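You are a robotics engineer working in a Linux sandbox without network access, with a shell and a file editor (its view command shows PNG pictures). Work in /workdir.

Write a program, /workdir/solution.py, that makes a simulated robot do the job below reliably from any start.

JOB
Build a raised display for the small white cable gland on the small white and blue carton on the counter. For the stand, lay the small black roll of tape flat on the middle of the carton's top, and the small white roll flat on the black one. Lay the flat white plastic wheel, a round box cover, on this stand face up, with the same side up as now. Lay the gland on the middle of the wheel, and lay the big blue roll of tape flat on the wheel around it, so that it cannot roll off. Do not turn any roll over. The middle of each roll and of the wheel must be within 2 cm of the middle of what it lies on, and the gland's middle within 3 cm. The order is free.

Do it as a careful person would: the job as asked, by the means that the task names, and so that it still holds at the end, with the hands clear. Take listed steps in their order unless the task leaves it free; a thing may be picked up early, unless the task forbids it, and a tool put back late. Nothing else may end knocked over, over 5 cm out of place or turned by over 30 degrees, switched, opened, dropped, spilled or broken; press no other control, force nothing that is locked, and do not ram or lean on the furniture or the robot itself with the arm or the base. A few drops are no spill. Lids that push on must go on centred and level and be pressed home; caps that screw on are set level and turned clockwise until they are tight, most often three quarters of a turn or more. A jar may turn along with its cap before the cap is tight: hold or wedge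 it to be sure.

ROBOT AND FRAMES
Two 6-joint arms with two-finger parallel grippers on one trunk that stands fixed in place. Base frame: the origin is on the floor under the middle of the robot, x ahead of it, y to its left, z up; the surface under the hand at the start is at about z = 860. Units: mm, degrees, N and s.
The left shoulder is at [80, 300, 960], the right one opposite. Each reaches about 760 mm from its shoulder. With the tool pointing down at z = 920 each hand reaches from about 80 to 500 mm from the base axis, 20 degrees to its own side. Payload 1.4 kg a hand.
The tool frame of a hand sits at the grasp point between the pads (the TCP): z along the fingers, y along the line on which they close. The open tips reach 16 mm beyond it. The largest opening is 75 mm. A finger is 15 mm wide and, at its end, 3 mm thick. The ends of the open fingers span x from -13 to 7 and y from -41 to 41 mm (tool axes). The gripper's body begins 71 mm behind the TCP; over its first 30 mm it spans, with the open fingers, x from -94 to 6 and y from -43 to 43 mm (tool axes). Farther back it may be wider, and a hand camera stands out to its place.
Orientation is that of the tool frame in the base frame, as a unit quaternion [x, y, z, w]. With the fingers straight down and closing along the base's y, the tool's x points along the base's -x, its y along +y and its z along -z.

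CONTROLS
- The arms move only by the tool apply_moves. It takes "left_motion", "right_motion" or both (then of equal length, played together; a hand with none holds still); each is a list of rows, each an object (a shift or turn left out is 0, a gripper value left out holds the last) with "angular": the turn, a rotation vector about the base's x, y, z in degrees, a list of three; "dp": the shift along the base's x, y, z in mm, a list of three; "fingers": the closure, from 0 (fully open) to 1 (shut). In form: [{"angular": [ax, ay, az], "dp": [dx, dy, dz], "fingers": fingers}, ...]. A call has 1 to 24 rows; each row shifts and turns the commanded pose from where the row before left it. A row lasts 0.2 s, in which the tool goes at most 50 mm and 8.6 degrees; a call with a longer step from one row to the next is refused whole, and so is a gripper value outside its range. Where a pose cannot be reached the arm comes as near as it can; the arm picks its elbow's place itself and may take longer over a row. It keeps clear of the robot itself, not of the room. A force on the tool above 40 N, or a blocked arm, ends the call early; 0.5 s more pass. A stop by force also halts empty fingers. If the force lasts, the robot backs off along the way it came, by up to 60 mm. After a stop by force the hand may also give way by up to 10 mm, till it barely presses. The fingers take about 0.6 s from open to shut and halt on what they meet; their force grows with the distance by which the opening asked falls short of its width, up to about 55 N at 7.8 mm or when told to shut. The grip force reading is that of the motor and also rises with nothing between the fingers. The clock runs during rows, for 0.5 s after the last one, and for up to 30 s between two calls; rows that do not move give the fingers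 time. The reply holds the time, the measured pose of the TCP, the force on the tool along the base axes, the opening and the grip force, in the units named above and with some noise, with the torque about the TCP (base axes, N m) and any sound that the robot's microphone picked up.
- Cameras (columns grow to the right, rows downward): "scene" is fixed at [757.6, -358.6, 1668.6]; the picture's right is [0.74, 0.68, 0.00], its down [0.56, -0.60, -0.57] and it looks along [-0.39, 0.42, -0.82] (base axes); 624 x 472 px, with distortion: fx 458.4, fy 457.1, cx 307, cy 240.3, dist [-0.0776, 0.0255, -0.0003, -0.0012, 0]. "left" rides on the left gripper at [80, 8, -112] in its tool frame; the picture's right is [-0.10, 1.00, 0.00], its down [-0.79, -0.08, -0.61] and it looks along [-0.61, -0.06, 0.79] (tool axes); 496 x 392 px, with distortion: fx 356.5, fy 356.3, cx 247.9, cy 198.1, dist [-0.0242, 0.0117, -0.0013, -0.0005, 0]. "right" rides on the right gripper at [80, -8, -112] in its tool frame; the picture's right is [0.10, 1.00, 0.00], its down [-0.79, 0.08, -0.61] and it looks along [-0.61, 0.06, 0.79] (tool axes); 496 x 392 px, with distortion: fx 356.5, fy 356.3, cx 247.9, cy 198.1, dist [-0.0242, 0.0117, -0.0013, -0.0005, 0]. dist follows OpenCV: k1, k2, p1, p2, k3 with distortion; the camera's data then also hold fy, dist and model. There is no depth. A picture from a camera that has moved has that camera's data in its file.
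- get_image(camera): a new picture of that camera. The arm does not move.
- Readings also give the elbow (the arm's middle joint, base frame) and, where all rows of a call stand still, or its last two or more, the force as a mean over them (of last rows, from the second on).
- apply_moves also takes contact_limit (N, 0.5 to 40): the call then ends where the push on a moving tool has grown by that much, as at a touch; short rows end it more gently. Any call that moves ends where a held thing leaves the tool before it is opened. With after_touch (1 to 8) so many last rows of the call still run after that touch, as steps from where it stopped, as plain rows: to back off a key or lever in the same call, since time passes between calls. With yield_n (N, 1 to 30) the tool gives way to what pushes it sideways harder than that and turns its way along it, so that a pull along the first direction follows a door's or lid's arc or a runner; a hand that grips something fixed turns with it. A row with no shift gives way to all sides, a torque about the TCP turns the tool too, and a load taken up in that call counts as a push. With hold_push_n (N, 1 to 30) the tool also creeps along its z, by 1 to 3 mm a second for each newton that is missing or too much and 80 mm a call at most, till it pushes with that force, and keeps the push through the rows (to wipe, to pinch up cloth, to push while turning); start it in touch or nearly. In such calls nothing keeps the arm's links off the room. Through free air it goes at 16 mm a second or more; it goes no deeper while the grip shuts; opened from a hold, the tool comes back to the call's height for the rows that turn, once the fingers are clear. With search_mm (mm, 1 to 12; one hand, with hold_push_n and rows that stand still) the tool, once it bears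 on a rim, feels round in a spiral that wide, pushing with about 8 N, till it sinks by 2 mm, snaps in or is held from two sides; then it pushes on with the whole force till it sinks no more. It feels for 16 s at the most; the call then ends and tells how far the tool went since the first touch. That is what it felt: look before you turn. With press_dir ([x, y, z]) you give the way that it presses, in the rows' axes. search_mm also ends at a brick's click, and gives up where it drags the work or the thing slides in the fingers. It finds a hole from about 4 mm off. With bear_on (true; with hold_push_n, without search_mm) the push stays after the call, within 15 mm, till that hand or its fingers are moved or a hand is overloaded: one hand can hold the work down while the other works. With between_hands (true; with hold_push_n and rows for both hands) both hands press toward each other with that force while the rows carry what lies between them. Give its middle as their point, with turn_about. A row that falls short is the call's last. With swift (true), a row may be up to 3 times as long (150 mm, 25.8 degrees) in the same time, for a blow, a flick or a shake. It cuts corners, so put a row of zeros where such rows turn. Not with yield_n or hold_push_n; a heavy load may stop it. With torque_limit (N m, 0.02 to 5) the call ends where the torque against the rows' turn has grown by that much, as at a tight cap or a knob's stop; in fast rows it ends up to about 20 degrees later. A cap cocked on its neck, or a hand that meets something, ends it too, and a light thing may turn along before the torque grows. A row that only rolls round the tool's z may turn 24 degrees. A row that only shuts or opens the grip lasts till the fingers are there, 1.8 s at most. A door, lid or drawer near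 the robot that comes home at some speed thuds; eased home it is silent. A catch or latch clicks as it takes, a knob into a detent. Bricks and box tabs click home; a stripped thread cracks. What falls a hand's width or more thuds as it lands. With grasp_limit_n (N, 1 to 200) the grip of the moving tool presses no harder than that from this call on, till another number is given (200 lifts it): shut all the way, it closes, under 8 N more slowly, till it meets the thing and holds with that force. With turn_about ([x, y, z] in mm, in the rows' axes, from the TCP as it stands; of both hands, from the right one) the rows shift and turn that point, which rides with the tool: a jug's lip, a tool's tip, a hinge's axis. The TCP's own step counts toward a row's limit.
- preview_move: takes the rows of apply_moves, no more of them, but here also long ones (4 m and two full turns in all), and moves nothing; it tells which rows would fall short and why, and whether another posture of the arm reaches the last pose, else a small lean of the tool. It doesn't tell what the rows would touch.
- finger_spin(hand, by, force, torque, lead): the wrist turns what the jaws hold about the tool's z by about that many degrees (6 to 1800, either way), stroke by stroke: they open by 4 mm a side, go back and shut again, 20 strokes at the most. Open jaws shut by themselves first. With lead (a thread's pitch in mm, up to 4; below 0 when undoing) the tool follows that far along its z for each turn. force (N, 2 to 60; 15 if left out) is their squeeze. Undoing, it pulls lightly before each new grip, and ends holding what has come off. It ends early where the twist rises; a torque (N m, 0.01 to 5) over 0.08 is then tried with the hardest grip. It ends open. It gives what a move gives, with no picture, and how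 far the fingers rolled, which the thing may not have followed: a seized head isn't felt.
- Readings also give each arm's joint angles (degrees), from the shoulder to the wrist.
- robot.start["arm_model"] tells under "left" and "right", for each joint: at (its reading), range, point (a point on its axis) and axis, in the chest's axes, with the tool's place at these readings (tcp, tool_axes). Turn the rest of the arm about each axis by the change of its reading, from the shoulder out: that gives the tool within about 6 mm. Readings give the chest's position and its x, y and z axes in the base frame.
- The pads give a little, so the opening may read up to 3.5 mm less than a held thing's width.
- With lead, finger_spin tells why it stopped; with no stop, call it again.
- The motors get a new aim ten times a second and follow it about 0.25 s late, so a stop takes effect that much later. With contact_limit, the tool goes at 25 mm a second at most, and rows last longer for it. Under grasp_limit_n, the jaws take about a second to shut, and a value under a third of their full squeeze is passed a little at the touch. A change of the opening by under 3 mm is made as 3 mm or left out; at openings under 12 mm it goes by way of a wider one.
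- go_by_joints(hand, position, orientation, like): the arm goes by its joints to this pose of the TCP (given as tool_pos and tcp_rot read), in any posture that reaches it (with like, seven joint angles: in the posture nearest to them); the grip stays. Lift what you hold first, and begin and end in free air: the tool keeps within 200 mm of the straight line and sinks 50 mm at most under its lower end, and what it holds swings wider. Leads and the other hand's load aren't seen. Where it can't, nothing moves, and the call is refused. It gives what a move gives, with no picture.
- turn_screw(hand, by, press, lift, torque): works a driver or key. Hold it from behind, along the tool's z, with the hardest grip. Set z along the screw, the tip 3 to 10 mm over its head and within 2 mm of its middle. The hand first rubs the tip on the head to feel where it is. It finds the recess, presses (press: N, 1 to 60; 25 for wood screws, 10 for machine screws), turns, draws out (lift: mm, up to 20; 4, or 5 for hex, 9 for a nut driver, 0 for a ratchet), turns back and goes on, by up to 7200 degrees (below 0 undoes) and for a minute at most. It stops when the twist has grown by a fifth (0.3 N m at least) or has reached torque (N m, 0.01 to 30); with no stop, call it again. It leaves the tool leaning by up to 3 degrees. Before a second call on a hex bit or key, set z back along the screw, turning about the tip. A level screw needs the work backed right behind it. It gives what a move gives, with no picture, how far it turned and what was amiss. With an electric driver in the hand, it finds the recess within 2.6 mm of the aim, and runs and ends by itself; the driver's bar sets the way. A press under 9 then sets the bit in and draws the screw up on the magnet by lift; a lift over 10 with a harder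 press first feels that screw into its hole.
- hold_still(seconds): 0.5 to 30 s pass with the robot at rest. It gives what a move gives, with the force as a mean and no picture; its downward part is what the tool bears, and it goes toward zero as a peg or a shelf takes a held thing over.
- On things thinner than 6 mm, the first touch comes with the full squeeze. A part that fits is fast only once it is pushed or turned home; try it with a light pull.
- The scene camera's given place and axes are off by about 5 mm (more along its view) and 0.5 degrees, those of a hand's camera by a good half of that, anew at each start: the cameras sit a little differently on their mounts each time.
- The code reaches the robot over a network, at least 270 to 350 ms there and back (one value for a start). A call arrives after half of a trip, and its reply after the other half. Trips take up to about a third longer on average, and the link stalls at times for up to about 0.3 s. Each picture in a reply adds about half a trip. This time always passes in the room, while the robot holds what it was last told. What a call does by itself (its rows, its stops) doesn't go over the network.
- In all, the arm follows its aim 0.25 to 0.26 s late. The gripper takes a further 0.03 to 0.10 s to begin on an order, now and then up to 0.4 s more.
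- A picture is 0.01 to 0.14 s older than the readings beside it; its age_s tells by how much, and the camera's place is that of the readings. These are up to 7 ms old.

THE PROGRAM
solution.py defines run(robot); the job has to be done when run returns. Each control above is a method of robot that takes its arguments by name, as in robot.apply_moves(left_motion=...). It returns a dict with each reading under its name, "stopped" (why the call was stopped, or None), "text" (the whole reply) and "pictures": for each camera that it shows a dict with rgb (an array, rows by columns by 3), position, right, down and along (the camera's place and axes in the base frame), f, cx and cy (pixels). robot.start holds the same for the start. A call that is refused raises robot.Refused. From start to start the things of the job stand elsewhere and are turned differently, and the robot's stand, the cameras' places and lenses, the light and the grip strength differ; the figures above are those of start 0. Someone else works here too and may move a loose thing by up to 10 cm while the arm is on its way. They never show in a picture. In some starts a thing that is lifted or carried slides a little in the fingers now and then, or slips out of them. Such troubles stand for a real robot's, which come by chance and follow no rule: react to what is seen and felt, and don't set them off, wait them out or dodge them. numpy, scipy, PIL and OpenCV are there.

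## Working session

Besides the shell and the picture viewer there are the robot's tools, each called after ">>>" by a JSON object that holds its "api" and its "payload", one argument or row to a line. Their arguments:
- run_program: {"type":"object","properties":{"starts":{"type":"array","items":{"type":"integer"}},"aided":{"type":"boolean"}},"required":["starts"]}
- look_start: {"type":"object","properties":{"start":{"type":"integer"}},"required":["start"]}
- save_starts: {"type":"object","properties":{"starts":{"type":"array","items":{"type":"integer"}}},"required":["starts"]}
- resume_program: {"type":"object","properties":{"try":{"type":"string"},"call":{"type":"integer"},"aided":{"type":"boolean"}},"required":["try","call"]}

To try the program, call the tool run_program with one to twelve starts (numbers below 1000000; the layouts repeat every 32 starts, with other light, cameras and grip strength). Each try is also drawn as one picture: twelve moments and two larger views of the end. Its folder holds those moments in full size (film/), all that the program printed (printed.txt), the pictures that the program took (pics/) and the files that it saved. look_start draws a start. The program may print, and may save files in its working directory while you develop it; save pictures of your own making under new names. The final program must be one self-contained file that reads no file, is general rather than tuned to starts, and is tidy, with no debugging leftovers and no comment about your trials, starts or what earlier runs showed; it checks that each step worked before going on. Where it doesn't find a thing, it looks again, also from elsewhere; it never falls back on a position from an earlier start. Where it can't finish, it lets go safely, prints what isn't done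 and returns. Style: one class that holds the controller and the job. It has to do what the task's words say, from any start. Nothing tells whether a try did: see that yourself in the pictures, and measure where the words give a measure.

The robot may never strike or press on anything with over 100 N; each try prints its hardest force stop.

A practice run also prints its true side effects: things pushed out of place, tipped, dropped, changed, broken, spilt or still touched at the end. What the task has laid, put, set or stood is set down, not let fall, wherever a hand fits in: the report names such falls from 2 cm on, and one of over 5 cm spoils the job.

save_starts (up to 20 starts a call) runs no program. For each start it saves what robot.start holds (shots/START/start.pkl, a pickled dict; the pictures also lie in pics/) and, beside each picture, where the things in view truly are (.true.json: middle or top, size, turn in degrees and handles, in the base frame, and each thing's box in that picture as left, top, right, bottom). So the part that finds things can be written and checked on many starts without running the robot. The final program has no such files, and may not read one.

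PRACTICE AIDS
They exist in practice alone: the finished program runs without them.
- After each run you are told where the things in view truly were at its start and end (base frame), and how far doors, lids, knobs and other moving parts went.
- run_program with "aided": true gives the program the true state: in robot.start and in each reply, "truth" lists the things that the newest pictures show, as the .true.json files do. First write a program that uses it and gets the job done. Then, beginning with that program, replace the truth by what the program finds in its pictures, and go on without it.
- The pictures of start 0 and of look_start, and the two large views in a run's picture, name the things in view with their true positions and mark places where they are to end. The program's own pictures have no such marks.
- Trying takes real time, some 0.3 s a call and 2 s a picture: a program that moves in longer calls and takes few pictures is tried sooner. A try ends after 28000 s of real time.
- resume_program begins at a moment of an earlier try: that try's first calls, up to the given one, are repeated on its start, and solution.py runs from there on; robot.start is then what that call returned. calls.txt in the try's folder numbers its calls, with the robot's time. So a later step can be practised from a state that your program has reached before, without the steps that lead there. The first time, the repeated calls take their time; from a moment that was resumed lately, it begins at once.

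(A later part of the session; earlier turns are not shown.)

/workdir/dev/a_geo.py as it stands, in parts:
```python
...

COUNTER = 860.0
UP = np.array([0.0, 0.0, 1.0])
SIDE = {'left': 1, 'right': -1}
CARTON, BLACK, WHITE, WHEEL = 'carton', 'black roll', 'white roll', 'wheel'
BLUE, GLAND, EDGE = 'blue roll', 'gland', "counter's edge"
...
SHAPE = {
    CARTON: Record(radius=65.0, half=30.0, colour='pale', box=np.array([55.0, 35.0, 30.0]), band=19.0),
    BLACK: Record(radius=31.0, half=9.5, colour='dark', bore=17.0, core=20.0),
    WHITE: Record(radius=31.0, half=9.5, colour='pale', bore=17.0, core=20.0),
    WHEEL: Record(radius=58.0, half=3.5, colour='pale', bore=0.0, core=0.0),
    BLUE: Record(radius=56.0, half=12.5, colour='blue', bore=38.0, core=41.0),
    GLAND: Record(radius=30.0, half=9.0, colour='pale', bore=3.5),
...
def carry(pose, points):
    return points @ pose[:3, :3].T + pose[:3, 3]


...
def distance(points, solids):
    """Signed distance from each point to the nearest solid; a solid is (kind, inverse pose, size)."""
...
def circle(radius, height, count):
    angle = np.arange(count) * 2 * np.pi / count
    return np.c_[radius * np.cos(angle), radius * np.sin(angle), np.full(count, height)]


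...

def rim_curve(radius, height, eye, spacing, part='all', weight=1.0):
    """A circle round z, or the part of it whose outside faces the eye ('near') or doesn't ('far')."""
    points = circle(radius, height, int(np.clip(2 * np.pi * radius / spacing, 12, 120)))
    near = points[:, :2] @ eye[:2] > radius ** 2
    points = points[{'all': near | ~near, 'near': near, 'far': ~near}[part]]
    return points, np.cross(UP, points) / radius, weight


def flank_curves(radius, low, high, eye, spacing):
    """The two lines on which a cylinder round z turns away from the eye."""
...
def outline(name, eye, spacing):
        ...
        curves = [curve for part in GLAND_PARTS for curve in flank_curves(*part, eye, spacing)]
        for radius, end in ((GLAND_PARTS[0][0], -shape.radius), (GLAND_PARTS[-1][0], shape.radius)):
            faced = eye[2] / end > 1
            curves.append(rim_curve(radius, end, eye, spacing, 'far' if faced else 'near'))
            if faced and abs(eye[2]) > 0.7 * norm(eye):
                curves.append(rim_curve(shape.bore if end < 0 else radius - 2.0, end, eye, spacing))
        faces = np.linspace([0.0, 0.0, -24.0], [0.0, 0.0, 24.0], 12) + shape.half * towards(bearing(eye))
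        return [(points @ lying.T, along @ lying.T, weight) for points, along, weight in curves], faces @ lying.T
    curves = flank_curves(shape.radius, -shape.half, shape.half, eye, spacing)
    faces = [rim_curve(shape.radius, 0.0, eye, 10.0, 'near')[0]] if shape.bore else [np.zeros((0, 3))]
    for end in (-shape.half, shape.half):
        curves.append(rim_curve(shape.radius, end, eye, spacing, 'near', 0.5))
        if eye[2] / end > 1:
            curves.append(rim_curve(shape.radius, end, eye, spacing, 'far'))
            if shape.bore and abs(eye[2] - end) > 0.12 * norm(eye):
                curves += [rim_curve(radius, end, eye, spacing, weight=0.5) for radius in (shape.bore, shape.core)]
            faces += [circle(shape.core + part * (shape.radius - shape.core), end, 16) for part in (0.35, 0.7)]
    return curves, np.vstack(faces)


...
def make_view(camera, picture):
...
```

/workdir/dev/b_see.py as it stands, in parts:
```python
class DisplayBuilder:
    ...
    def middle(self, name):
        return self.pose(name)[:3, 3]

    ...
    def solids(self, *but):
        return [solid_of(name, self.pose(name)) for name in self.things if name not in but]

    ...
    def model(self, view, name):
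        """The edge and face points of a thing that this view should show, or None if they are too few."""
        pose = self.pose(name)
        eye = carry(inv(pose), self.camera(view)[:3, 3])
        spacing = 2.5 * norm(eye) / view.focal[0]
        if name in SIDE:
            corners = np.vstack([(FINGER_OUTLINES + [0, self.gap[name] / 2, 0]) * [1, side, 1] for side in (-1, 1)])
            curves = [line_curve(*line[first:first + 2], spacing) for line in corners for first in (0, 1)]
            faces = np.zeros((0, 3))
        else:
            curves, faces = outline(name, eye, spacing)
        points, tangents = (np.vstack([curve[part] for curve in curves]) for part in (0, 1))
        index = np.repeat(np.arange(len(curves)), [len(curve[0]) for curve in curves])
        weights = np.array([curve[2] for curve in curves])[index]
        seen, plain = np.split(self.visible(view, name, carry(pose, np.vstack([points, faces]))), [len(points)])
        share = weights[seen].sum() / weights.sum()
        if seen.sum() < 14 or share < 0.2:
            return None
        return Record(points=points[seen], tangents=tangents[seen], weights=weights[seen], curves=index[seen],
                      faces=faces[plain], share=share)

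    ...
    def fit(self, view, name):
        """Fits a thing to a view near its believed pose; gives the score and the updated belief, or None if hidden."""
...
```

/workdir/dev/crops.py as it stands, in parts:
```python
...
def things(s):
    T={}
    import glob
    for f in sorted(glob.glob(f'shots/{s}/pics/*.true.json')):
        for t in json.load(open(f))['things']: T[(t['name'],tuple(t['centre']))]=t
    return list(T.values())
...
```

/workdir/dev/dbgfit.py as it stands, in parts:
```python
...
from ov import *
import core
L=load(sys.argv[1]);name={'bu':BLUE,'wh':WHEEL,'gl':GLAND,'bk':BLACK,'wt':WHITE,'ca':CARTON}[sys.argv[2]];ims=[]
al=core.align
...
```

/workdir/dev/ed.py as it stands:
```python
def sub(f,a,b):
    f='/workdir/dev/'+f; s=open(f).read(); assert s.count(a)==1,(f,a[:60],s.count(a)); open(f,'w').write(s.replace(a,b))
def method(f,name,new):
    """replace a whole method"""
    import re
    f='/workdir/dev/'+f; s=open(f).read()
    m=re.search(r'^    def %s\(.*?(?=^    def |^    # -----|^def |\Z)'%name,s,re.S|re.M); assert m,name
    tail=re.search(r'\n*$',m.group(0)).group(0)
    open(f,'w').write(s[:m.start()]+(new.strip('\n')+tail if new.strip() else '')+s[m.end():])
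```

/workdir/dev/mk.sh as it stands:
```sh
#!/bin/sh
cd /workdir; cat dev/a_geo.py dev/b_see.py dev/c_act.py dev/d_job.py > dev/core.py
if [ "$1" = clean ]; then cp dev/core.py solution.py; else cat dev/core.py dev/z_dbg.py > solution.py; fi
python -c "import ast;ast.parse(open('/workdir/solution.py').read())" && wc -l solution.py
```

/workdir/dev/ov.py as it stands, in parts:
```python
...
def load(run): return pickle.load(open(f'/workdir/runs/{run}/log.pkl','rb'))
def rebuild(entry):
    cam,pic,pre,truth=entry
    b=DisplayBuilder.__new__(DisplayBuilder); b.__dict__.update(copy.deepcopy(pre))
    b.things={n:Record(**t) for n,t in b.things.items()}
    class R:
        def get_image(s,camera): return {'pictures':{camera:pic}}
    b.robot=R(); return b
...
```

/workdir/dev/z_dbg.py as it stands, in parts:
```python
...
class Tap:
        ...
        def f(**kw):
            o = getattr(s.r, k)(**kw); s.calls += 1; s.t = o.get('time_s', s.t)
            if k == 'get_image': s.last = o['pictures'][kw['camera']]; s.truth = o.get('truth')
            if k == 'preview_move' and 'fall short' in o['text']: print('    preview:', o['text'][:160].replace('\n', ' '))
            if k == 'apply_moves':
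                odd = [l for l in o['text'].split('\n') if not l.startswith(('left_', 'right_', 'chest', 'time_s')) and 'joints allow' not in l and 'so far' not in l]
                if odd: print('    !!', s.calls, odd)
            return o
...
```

View /workdir/viz/ov.png

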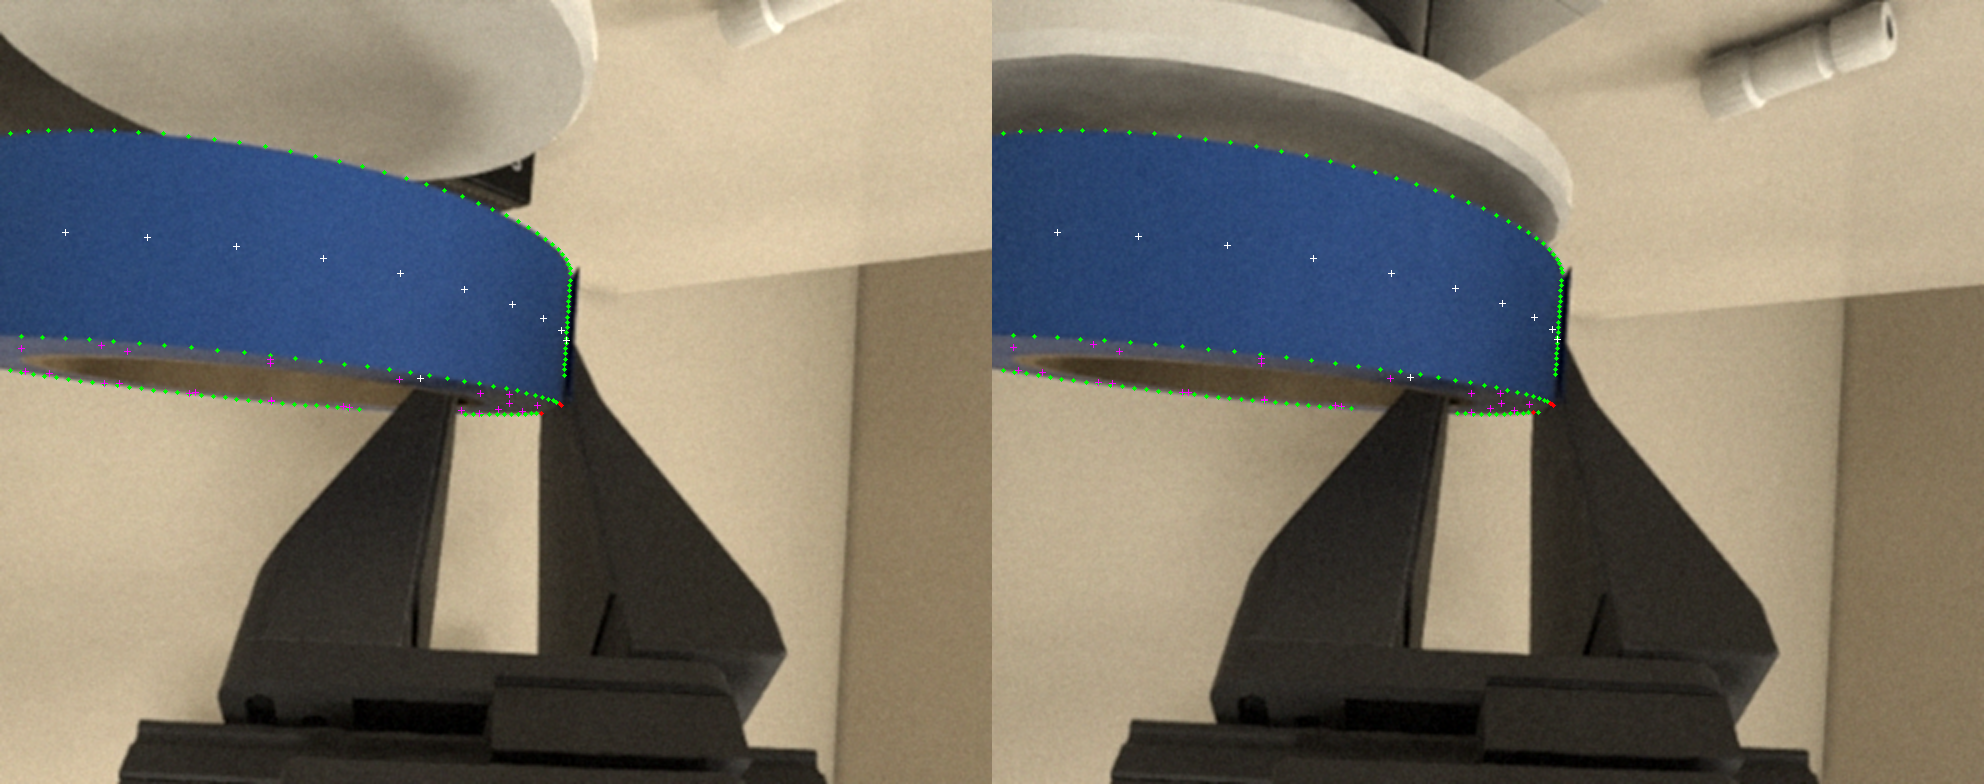

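```bash
cd /workdir; python dev/dbgfit.py 011_start2 bk 27 28 | grep -v align; cp viz/ov.png viz/o1.png; python dev/dbgfit.py 011_start2 wh 38 31 ; python - <<'E'
import cv2,numpy as np
a=cv2.imread('/workdir/viz/o1.png');b=cv2.imread('/workdir/viz/ov.png')
a[:,:992]=cv2.resize(a[420:720,200:580],(992,784),interpolation=cv2.INTER_CUBIC)
cv2.imwrite('/workdir/viz/ov.png',cv2.resize(np.vstack([a,b]),None,fx=.8,fy=.8,interpolation=cv2.INTER_AREA))
E
```

```text
27 sd [0.9 1.  0.2 0.1 0.1 0. ]
 score 0.39 [ 0.3 -0.2  0.1  0.1  0.   0. ]
 colour 0.50558037
28 sd [0.9 1.  0.2 0.1 0.1 0. ]
 score 0.40 [ 0.4 -0.2  0.1  0.1  0.   0. ]
 colour 0.471875
38 sd [0.9 1.  0.3 0.1 0.1 0. ]
     align [-0.6  1.6  0.7  0.1  0.  -0. ] -> [-0.6  1.2  1.8  0.2  0.  -0.3] sup 0.53 surprise 5.3
     align [ 1.   1.8  0.8  0.1  0.  -0. ] -> [ 1.   2.2  0.1 -0.1  0.   0.2] sup 0.41 surprise 6.7
     align [ 1.2 -0.   3.1  0.4  0.1 -0.7] -> [1.4 0.9 0.2 0.  0.  0. ] sup 0.40 surprise 3.0
     align [-0.9  1.5 -2.4 -0.3 -0.   0.6] -> [-0.9  0.7 -0.3 -0.1 -0.   0.1] sup 0.30 surprise 1.4
     align [0. 0. 0. 0. 0. 0.] -> [-0.1  0.1  0.1  0.  -0.  -0. ] sup 0.52 surprise 5.3
 score 0.43 [ 1.5 12.   0.1  0.   0.   0. ]
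 colour 0.6666667
31 sd [1.3 0.5 1.9 0.2 3.6 0.3]
     align [ 0.5  4.6 -2.9  0.1 -0.   0. ] -> [ 1.   4.9 -2.8  0.1 -0.   0. ] sup 0.39 surprise 10.1
     align [ 3.4  0.7 -0.4  0.  -0.  -0. ] -> [ 1.   4.8 -2.8  0.1 -0.   0. ] sup 0.39 surprise 9.9
     align [-3.4 -0.7  0.4 -0.   0.   0. ] -> [ 0.7  4.7 -2.7  0.1 -0.   0. ] sup 0.37 surprise 9.8
     align [-0.5 -4.6  2.9 -0.1  0.  -0. ] -> [ 1.3  1.5 -0.8  0.   0.  -0. ] sup 0.18 surprise 1.1
     align [0. 0. 0. 0. 0. 0.] -> [-0.3  0.5 -0.  -0.   0.  -0. ] sup 0.39 surprise 9.8
 score 0.39 [-2.4  0.2  6.  -1.6  0.  -0.4]
 colour 1.0
```

View /workdir/viz/ov.png

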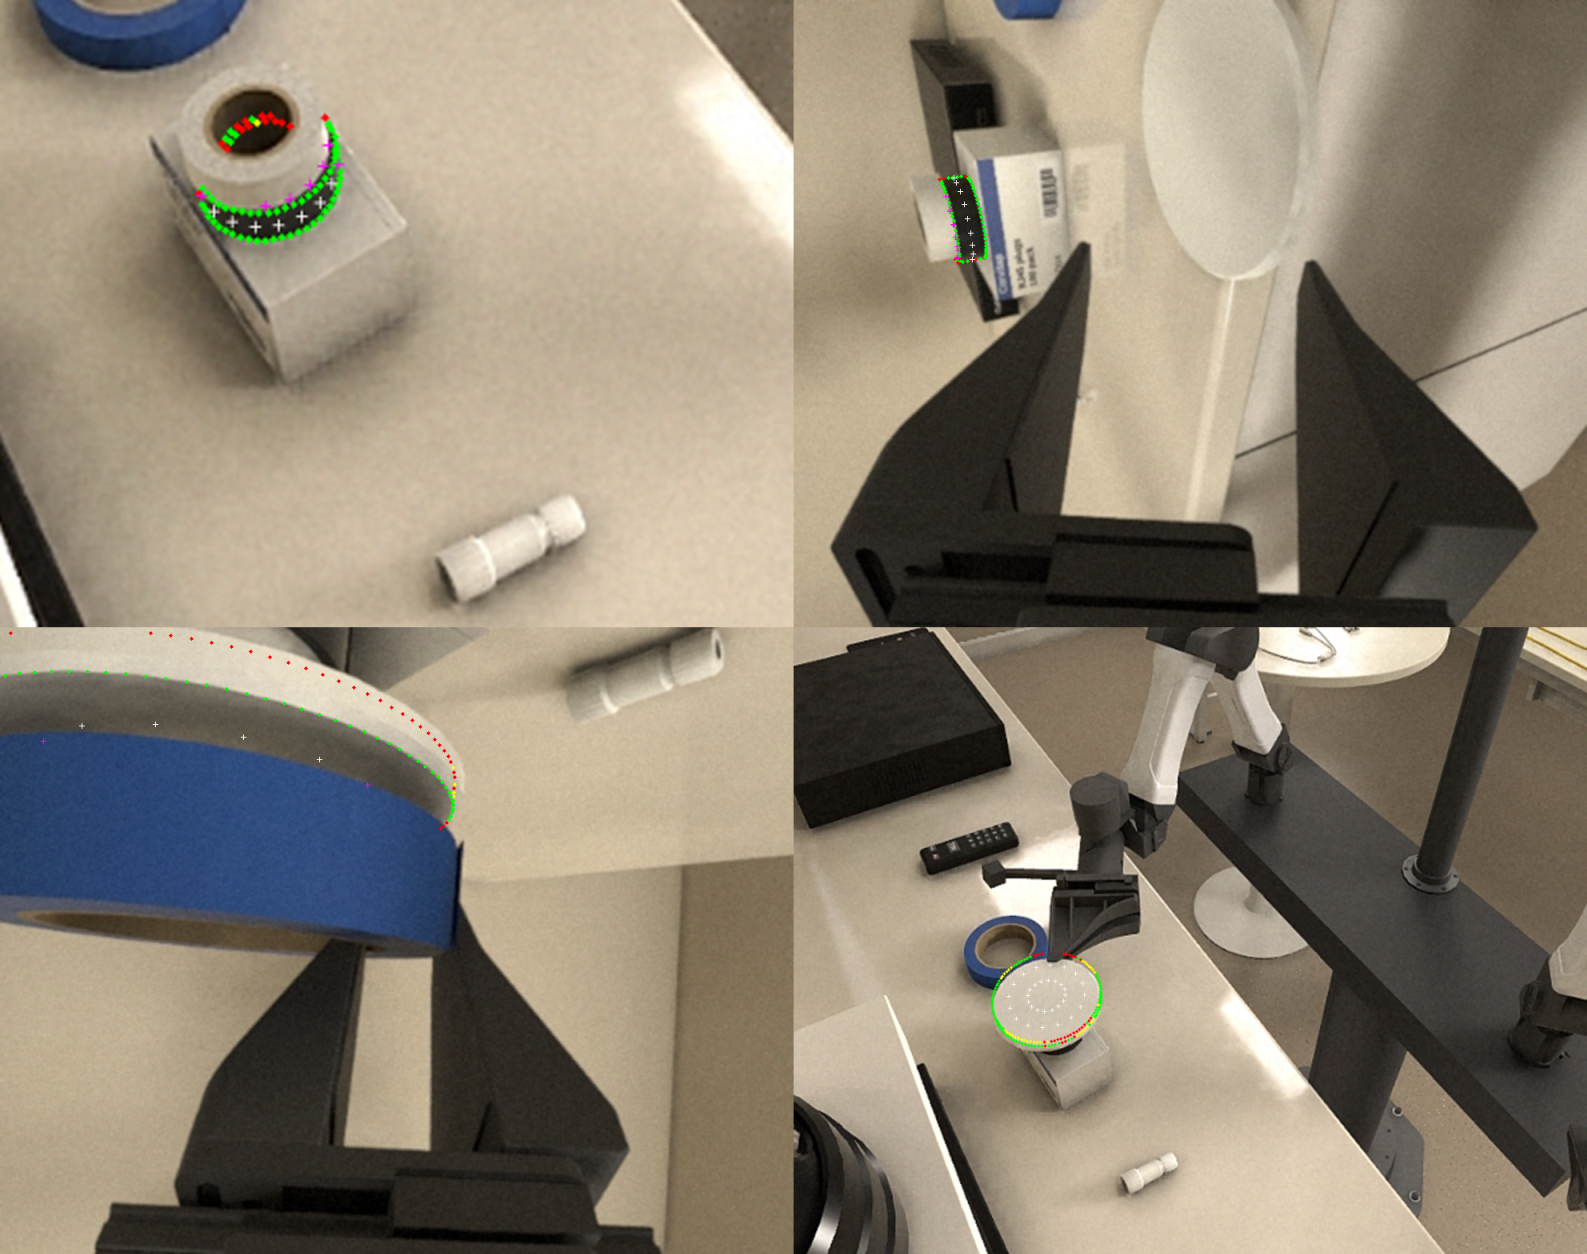

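```bash
cd /workdir/dev; python - <<'E'
from ed import *
sub('a_geo.py',"""def rim_curve(radius, height, eye, spacing, part='all', weight=1.0):
    \"\"\"A circle round z, or the part of it whose outside faces the eye ('near') or doesn't ('far').\"\"\"
    points = circle(radius, height, int(np.clip(2 * np.pi * radius / spacing, 12, 120)))
    near = points[:, :2] @ eye[:2] > radius ** 2
""","""def rim_curve(radius, height, eye, spacing, part='all', weight=1.0, slope=0.0):
    \"\"\"A circle round z, or the part of it whose outside faces the eye ('near') or doesn't ('far').\"\"\"
    points = circle(radius, height, int(np.clip(2 * np.pi * radius / spacing, 12, 120)))
    near = points[:, :2] @ eye[:2] > radius * (radius - slope * (eye[2] - height))
""")
sub('a_geo.py',"""    curves = flank_curves(shape.radius, -shape.half, shape.half, eye, spacing)
    faces = [rim_curve(shape.radius, 0.0, eye, 10.0, 'near')[0]] if shape.bore else [np.zeros((0, 3))]
    for end in (-shape.half, shape.half):
        curves.append(rim_curve(shape.radius, end, eye, spacing, 'near', 0.5))
        if eye[2] / end > 1:
            curves.append(rim_curve(shape.radius, end, eye, spacing, 'far'))
            if shape.bore and abs(eye[2] - end) > 0.12 * norm(eye):
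                curves += [rim_curve(radius, end, eye, spacing, weight=0.5) for radius in (shape.bore, shape.core)]
            faces += [circle(shape.core + part * (shape.radius - shape.core), end, 16) for part in (0.35, 0.7)]
    return curves, np.vstack(faces)
""","""    curves = flank_curves(shape.radius, -shape.half, shape.half, eye, spacing) if shape.bore else []
    faces = [rim_curve(shape.radius, 0.0, eye, 10.0, 'near')[0]] if shape.bore else [np.zeros((0, 3))]
    slope = (shape.radius - shape.crown) / (2 * shape.half)
    for end, radius in ((-shape.half, shape.radius), (shape.half, shape.crown)):
        curves.append(rim_curve(radius, end, eye, spacing, 'near', 0.5, slope))
        if eye[2] / end > 1:
            steepness = abs(eye[2] - end) / norm(eye)
            curves.append(rim_curve(radius, end, eye, spacing, 'far', 1.0, slope))
            if shape.bore and steepness > 0.12:
                curves += [rim_curve(inner, end, eye, spacing, weight=0.5) for inner in (shape.bore, shape.core)]
            if steepness > 0.35:
                faces += [circle(shape.core + part * (radius - shape.core), end, 16) for part in (0.35, 0.7)]
    return curves, np.vstack(faces)
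""")
sub('a_geo.py',"""    BLACK: Record(radius=31.0, half=9.5, colour='dark', bore=17.0, core=20.0),
    WHITE: Record(radius=31.0, half=9.5, colour='pale', bore=17.0, core=20.0),
    WHEEL: Record(radius=58.0, half=3.5, colour='pale', bore=0.0, core=0.0),
    BLUE: Record(radius=56.0, half=12.5, colour='blue', bore=38.0, core=41.0),""",
"""    BLACK: Record(radius=31.0, half=9.5, colour='dark', crown=31.0, bore=17.0, core=20.0),
    WHITE: Record(radius=31.0, half=9.5, colour='pale', crown=31.0, bore=17.0, core=20.0),
    WHEEL: Record(radius=58.0, half=3.5, colour='pale', crown=56.0, bore=0.0, core=0.0),
    BLUE: Record(radius=56.0, half=12.5, colour='blue', crown=56.0, bore=38.0, core=41.0),""")
sub('b_see.py',"""        share = weights[seen].sum() / weights.sum()
""","""        plain &= distance(carry(pose, faces), self.solids(name, EDGE)) > 2.0
        share = weights[seen].sum() / weights.sum()
""")
E
cd ..; dev/mk.sh; cat > dev/crown.py <<'E'
import sys; sys.path.insert(0,'/workdir/dev')
from ov import *
L=load('011_start2')[:40]
for rb,rt,hf in ((58,58,3.5),(58,57,3.5),(58,56.5,3.5),(58,56,3.5),(58,55.5,3.5),(58,55,3.5),(58,54,3.5),(57.5,56,3.5),(58.5,56,3.5)):
    SHAPE[WHEEL].radius,SHAPE[WHEEL].crown=rb,rt;out=[]
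    for i,e in enumerate(L):
        b=rebuild(e)
        if WHEEL not in b.things or b.things[WHEEL].holder: continue
        v=make_view(e[0],e[1]);s=b.slot[WHEEL][:2];b.cover[s,s]+=9;f=b.fit(v,WHEEL)
        t=[t['centre'] for t in e[3] if 'cover' in t['name']]
        if f and t and i in(4,6,8,20,21,22,23,24,25,26,27,28,29,33,34,36,38): b.state=f.state;out.append('%d:%.2f(%.0f,%.0f)'%(i,f.score,*(b.middle(WHEEL)-t[0])[:2]))
    print(rb,rt,*out)
E
python dev/crown.py
```

```text
1374 solution.py
58 58 4:0.78(-5,-3) 8:0.84(-4,-1) 20:0.86(-5,-1) 21:0.93(-6,-2) 22:0.95(-7,-1) 23:0.94(-6,-2) 24:0.95(-6,-2) 25:0.95(-7,-3) 26:0.94(-3,-3) 27:0.85(-5,-1) 28:0.62(-4,-2) 29:0.59(-4,-1) 33:0.83(-3,-3) 34:0.77(-4,-2) 36:0.80(-0,-0) 38:0.53(-1,-1)
58 57 4:0.78(-5,-4) 8:0.81(-5,-3) 20:0.82(-5,-1) 21:0.93(-6,-2) 22:0.94(-8,-1) 23:0.90(-6,-2) 24:0.88(-7,-2) 25:0.81(-7,-3) 26:0.86(-3,-3) 27:0.81(-5,-1) 28:0.65(-3,-2) 29:0.59(-2,-0) 33:0.88(-3,-4) 34:0.79(-4,-2) 36:0.82(-2,-1) 38:0.56(-3,-1)
58 56.5 4:0.77(-5,-4) 8:0.82(-5,-4) 20:0.76(-5,-1) 21:0.91(-7,-2) 22:0.91(-8,-1) 23:0.83(-7,-2) 24:0.81(-8,-2) 25:0.77(-6,-3) 26:0.77(-3,-4) 27:0.75(-5,-1) 28:0.67(-4,-2) 29:0.62(-3,-1) 33:0.90(-3,-4) 34:0.76(-4,-3) 36:0.81(-3,-1) 38:0.64(-4,-2)
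58 56 4:0.75(-5,-3) 8:0.80(-6,-4) 20:0.69(-5,-1) 21:0.90(-7,-2) 22:0.87(-9,-1) 23:0.76(-6,-3) 24:0.75(-6,-2) 25:0.67(-6,-3) 26:0.67(-3,-4) 27:0.69(-5,-1) 28:0.68(-4,-2) 29:0.63(-4,-1) 33:0.91(-3,-5) 34:0.73(-3,-3) 36:0.83(-4,-1) 38:0.79(-5,-2)
58 55.5 4:0.72(-5,-3) 8:0.78(-6,-5) 20:0.69(-7,-5) 21:0.87(-7,-2) 22:0.82(-9,-1) 23:0.71(-6,-2) 24:0.67(-7,-2) 25:0.56(-7,-3) 26:0.64(-2,-4) 27:0.67(-4,-1) 28:0.66(-5,-3) 29:0.63(-4,-1) 33:0.91(-3,-5) 34:0.69(-3,-3) 36:0.84(-4,-2) 38:0.81(-5,-2)
58 55 4:0.67(-5,-2) 8:0.73(-7,-4) 20:0.69(-7,-5) 21:0.88(-7,-2) 22:0.75(-8,-2) 23:0.66(-6,-3) 24:0.57(-7,-2) 25:0.51(-5,-1) 26:0.60(-2,-3) 27:0.68(-7,-5) 28:0.63(-5,-3) 29:0.60(-5,-1) 33:0.89(-3,-6) 34:0.63(-3,-3) 36:0.81(-5,-2) 38:0.73(-5,-2)
58 54 4:0.54(-6,-4) 8:0.67(-6,-4) 20:0.68(-8,-6) 21:0.89(-7,-2) 22:0.68(-9,-2) 23:0.52(-4,-4) 24:0.50(-4,-4) 25:0.47(-4,-5) 26:0.57(-1,-4) 27:0.68(-8,-5) 28:0.58(-8,-4) 29:0.52(-5,-1) 33:0.85(-2,-7) 34:0.57(-5,-7) 36:0.75(-7,-3) 38:0.55(-3,-0)
57.5 56 4:0.76(-5,-3) 8:0.81(-6,-4) 20:0.71(-7,-4) 21:0.90(-7,-2) 22:0.87(-9,-1) 23:0.76(-6,-3) 24:0.75(-6,-2) 25:0.67(-6,-3) 26:0.67(-3,-4) 27:0.69(-5,-1) 28:0.67(-5,-3) 29:0.62(-4,-1) 33:0.90(-3,-5) 34:0.70(-3,-3) 36:0.81(-3,-1) 38:0.67(-5,-2)
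58.5 56 4:0.74(-5,-3) 8:0.80(-6,-4) 20:0.70(-5,-1) 21:0.90(-7,-2) 22:0.87(-9,-1) 23:0.76(-6,-3) 24:0.75(-6,-2) 25:0.67(-6,-3) 26:0.67(-3,-4) 27:0.70(-5,-1) 28:0.66(-4,-2) 29:0.63(-3,-1) 33:0.90(-3,-4) 34:0.74(-3,-3) 36:0.84(-3,-1) 38:0.82(-4,-2)
```

```bash
cd /workdir/dev; python - <<'E'
from ed import *
sub('a_geo.py',", weight=1.0, slope=0.0):",", weight=1.0):")
sub('a_geo.py',"radius * (radius - slope * (eye[2] - height))","radius ** 2")
sub('a_geo.py',"""    slope = (shape.radius - shape.crown) / (2 * shape.half)
    for end, radius in ((-shape.half, shape.radius), (shape.half, shape.crown)):
        curves.append(rim_curve(radius, end, eye, spacing, 'near', 0.5, slope))
        if eye[2] / end > 1:
            steepness = abs(eye[2] - end) / norm(eye)
            curves.append(rim_curve(radius, end, eye, spacing, 'far', 1.0, slope))
""","""    for end, bevel in ((-shape.half, 0.0), (shape.half, shape.bevel)):
        curves.append(rim_curve(shape.radius - bevel, end, eye, spacing, 'near', 0.5))
        if eye[2] / end > 1:
            steepness = abs(eye[2] - end) / norm(eye)
            curves.append(rim_curve(shape.radius, end - K * bevel, eye, spacing, 'far'))
""")
sub('a_geo.py',"part * (radius - shape.core)","part * (shape.radius - shape.core)")
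s=open('a_geo.py').read().replace('crown=31.0','bevel=0.0').replace("'pale', crown=56.0","'pale', bevel=2.0").replace('crown=56.0','bevel=0.0').replace("COUNTER = 860.0","K = 0.5\nCOUNTER = 860.0");open('a_geo.py','w').write(s)
s=open('crown.py').read()
import re
s=re.sub(r"for rb,rt,hf in .*","import core\nfor rb,rt in ((0,0),(1,0),(1,1),(1.5,.5),(1.5,1),(2,0),(2,.5),(2,1),(2.5,.5)):",s).replace("SHAPE[WHEEL].radius,SHAPE[WHEEL].crown=rb,rt","SHAPE[WHEEL].bevel,core.K=rb,rt");open('crown.py','w').write(s)
E
cd ..; dev/mk.sh; python dev/crown.py; python - <<'E'
import sys; sys.path.insert(0,'/workdir/dev')
from ov import *
L=load('011_start2')
ims=[cv2.resize(L[i][1]['rgb'][...,::-1][y:y+150,x:x+240].copy(),None,fx=4,fy=4,interpolation=cv2.INTER_CUBIC) for i,x,y in((38,100,0),(29,180,30),(33,150,30),(32,150,30))]
cv2.imwrite('/workdir/viz/ov.png',np.vstack([np.hstack(ims[:2]),np.hstack(ims[2:])]))
E
```

```text
1374 solution.py
0 0 4:0.78(-5,-3) 8:0.84(-4,-1) 20:0.86(-5,-1) 21:0.93(-6,-2) 22:0.95(-7,-1) 23:0.94(-6,-2) 24:0.95(-6,-2) 25:0.95(-7,-3) 26:0.94(-3,-3) 27:0.85(-5,-1) 28:0.62(-4,-2) 29:0.59(-4,-1) 33:0.83(-3,-3) 34:0.77(-4,-2) 36:0.80(-0,-0) 38:0.53(-1,-1)
1 0 4:0.81(-5,-5) 8:0.78(-5,0) 20:0.85(-5,-1) 21:0.93(-6,-2) 22:0.95(-7,-1) 23:0.94(-6,-2) 24:0.95(-6,-2) 25:0.95(-7,-3) 26:0.94(-3,-3) 27:0.84(-5,-1) 28:0.64(-3,-1) 29:0.59(-2,-0) 33:0.87(-3,-3) 34:0.77(-4,-2) 36:0.77(-2,-0) 38:0.52(-2,-1)
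1 1 4:0.81(-5,-5) 8:0.79(-5,-0) 20:0.84(-5,-1) 21:0.93(-6,-2) 22:0.95(-7,-1) 23:0.93(-5,-2) 24:0.92(-6,-2) 25:0.89(-7,-3) 26:0.93(-3,-3) 27:0.82(-5,-1) 28:0.65(-3,-2) 29:0.61(-2,-1) 33:0.91(-3,-5) 34:0.79(-4,-3) 36:0.76(-2,-0) 38:0.52(-2,-1)
1.5 0.5 4:0.82(-5,-4) 8:0.79(-5,-1) 20:0.82(-5,-1) 21:0.93(-6,-2) 22:0.95(-7,-1) 23:0.94(-5,-2) 24:0.93(-6,-2) 25:0.91(-7,-3) 26:0.94(-3,-3) 27:0.81(-5,-1) 28:0.67(-3,-2) 29:0.63(-3,-1) 33:0.91(-3,-5) 34:0.78(-4,-3) 36:0.80(-3,-1) 38:0.58(-4,-2)
1.5 1 4:0.82(-5,-4) 8:0.80(-5,-1) 20:0.80(-5,-1) 21:0.93(-6,-2) 22:0.94(-7,-1) 23:0.91(-5,-2) 24:0.90(-6,-2) 25:0.83(-7,-3) 26:0.91(-3,-3) 27:0.79(-5,-1) 28:0.67(-4,-2) 29:0.63(-3,-1) 33:0.91(-3,-6) 34:0.78(-4,-3) 36:0.80(-3,-1) 38:0.60(-4,-2)
2 0 4:0.80(-5,-4) 8:0.80(-4,-1) 20:0.82(-5,-1) 21:0.93(-6,-2) 22:0.95(-7,-1) 23:0.94(-6,-2) 24:0.95(-6,-2) 25:0.95(-7,-3) 26:0.94(-3,-3) 27:0.80(-4,-1) 28:0.67(-3,-2) 29:0.61(-2,-0) 33:0.89(-3,-4) 34:0.76(-3,-2) 36:0.80(-3,-1) 38:0.70(-5,-2)
2 0.5 4:0.82(-5,-4) 8:0.80(-4,-1) 20:0.79(-5,-1) 21:0.93(-6,-2) 22:0.95(-7,-1) 23:0.93(-5,-2) 24:0.92(-6,-2) 25:0.89(-7,-3) 26:0.93(-3,-3) 27:0.79(-5,-1) 28:0.68(-4,-2) 29:0.64(-3,-1) 33:0.91(-3,-6) 34:0.78(-3,-3) 36:0.81(-3,-1) 38:0.72(-5,-2)
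2 1 4:0.82(-5,-3) 8:0.80(-5,-1) 20:0.76(-5,-1) 21:0.93(-6,-2) 22:0.93(-7,-1) 23:0.88(-5,-2) 24:0.86(-6,-2) 25:0.82(-5,-2) 26:0.89(-3,-3) 27:0.75(-5,-1) 28:0.68(-4,-2) 29:0.64(-4,-1) 33:0.89(-3,-7) 34:0.77(-3,-3) 36:0.82(-4,-1) 38:0.74(-5,-2)
2.5 0.5 4:0.79(-6,-3) 8:0.79(-4,-1) 20:0.76(-5,-1) 21:0.93(-6,-2) 22:0.95(-7,-1) 23:0.92(-5,-2) 24:0.91(-6,-2) 25:0.86(-7,-3) 26:0.92(-3,-3) 27:0.76(-4,-1) 28:0.68(-4,-2) 29:0.64(-3,-1) 33:0.90(-3,-6) 34:0.77(-3,-3) 36:0.79(-4,-1) 38:0.74(-5,-2)
```

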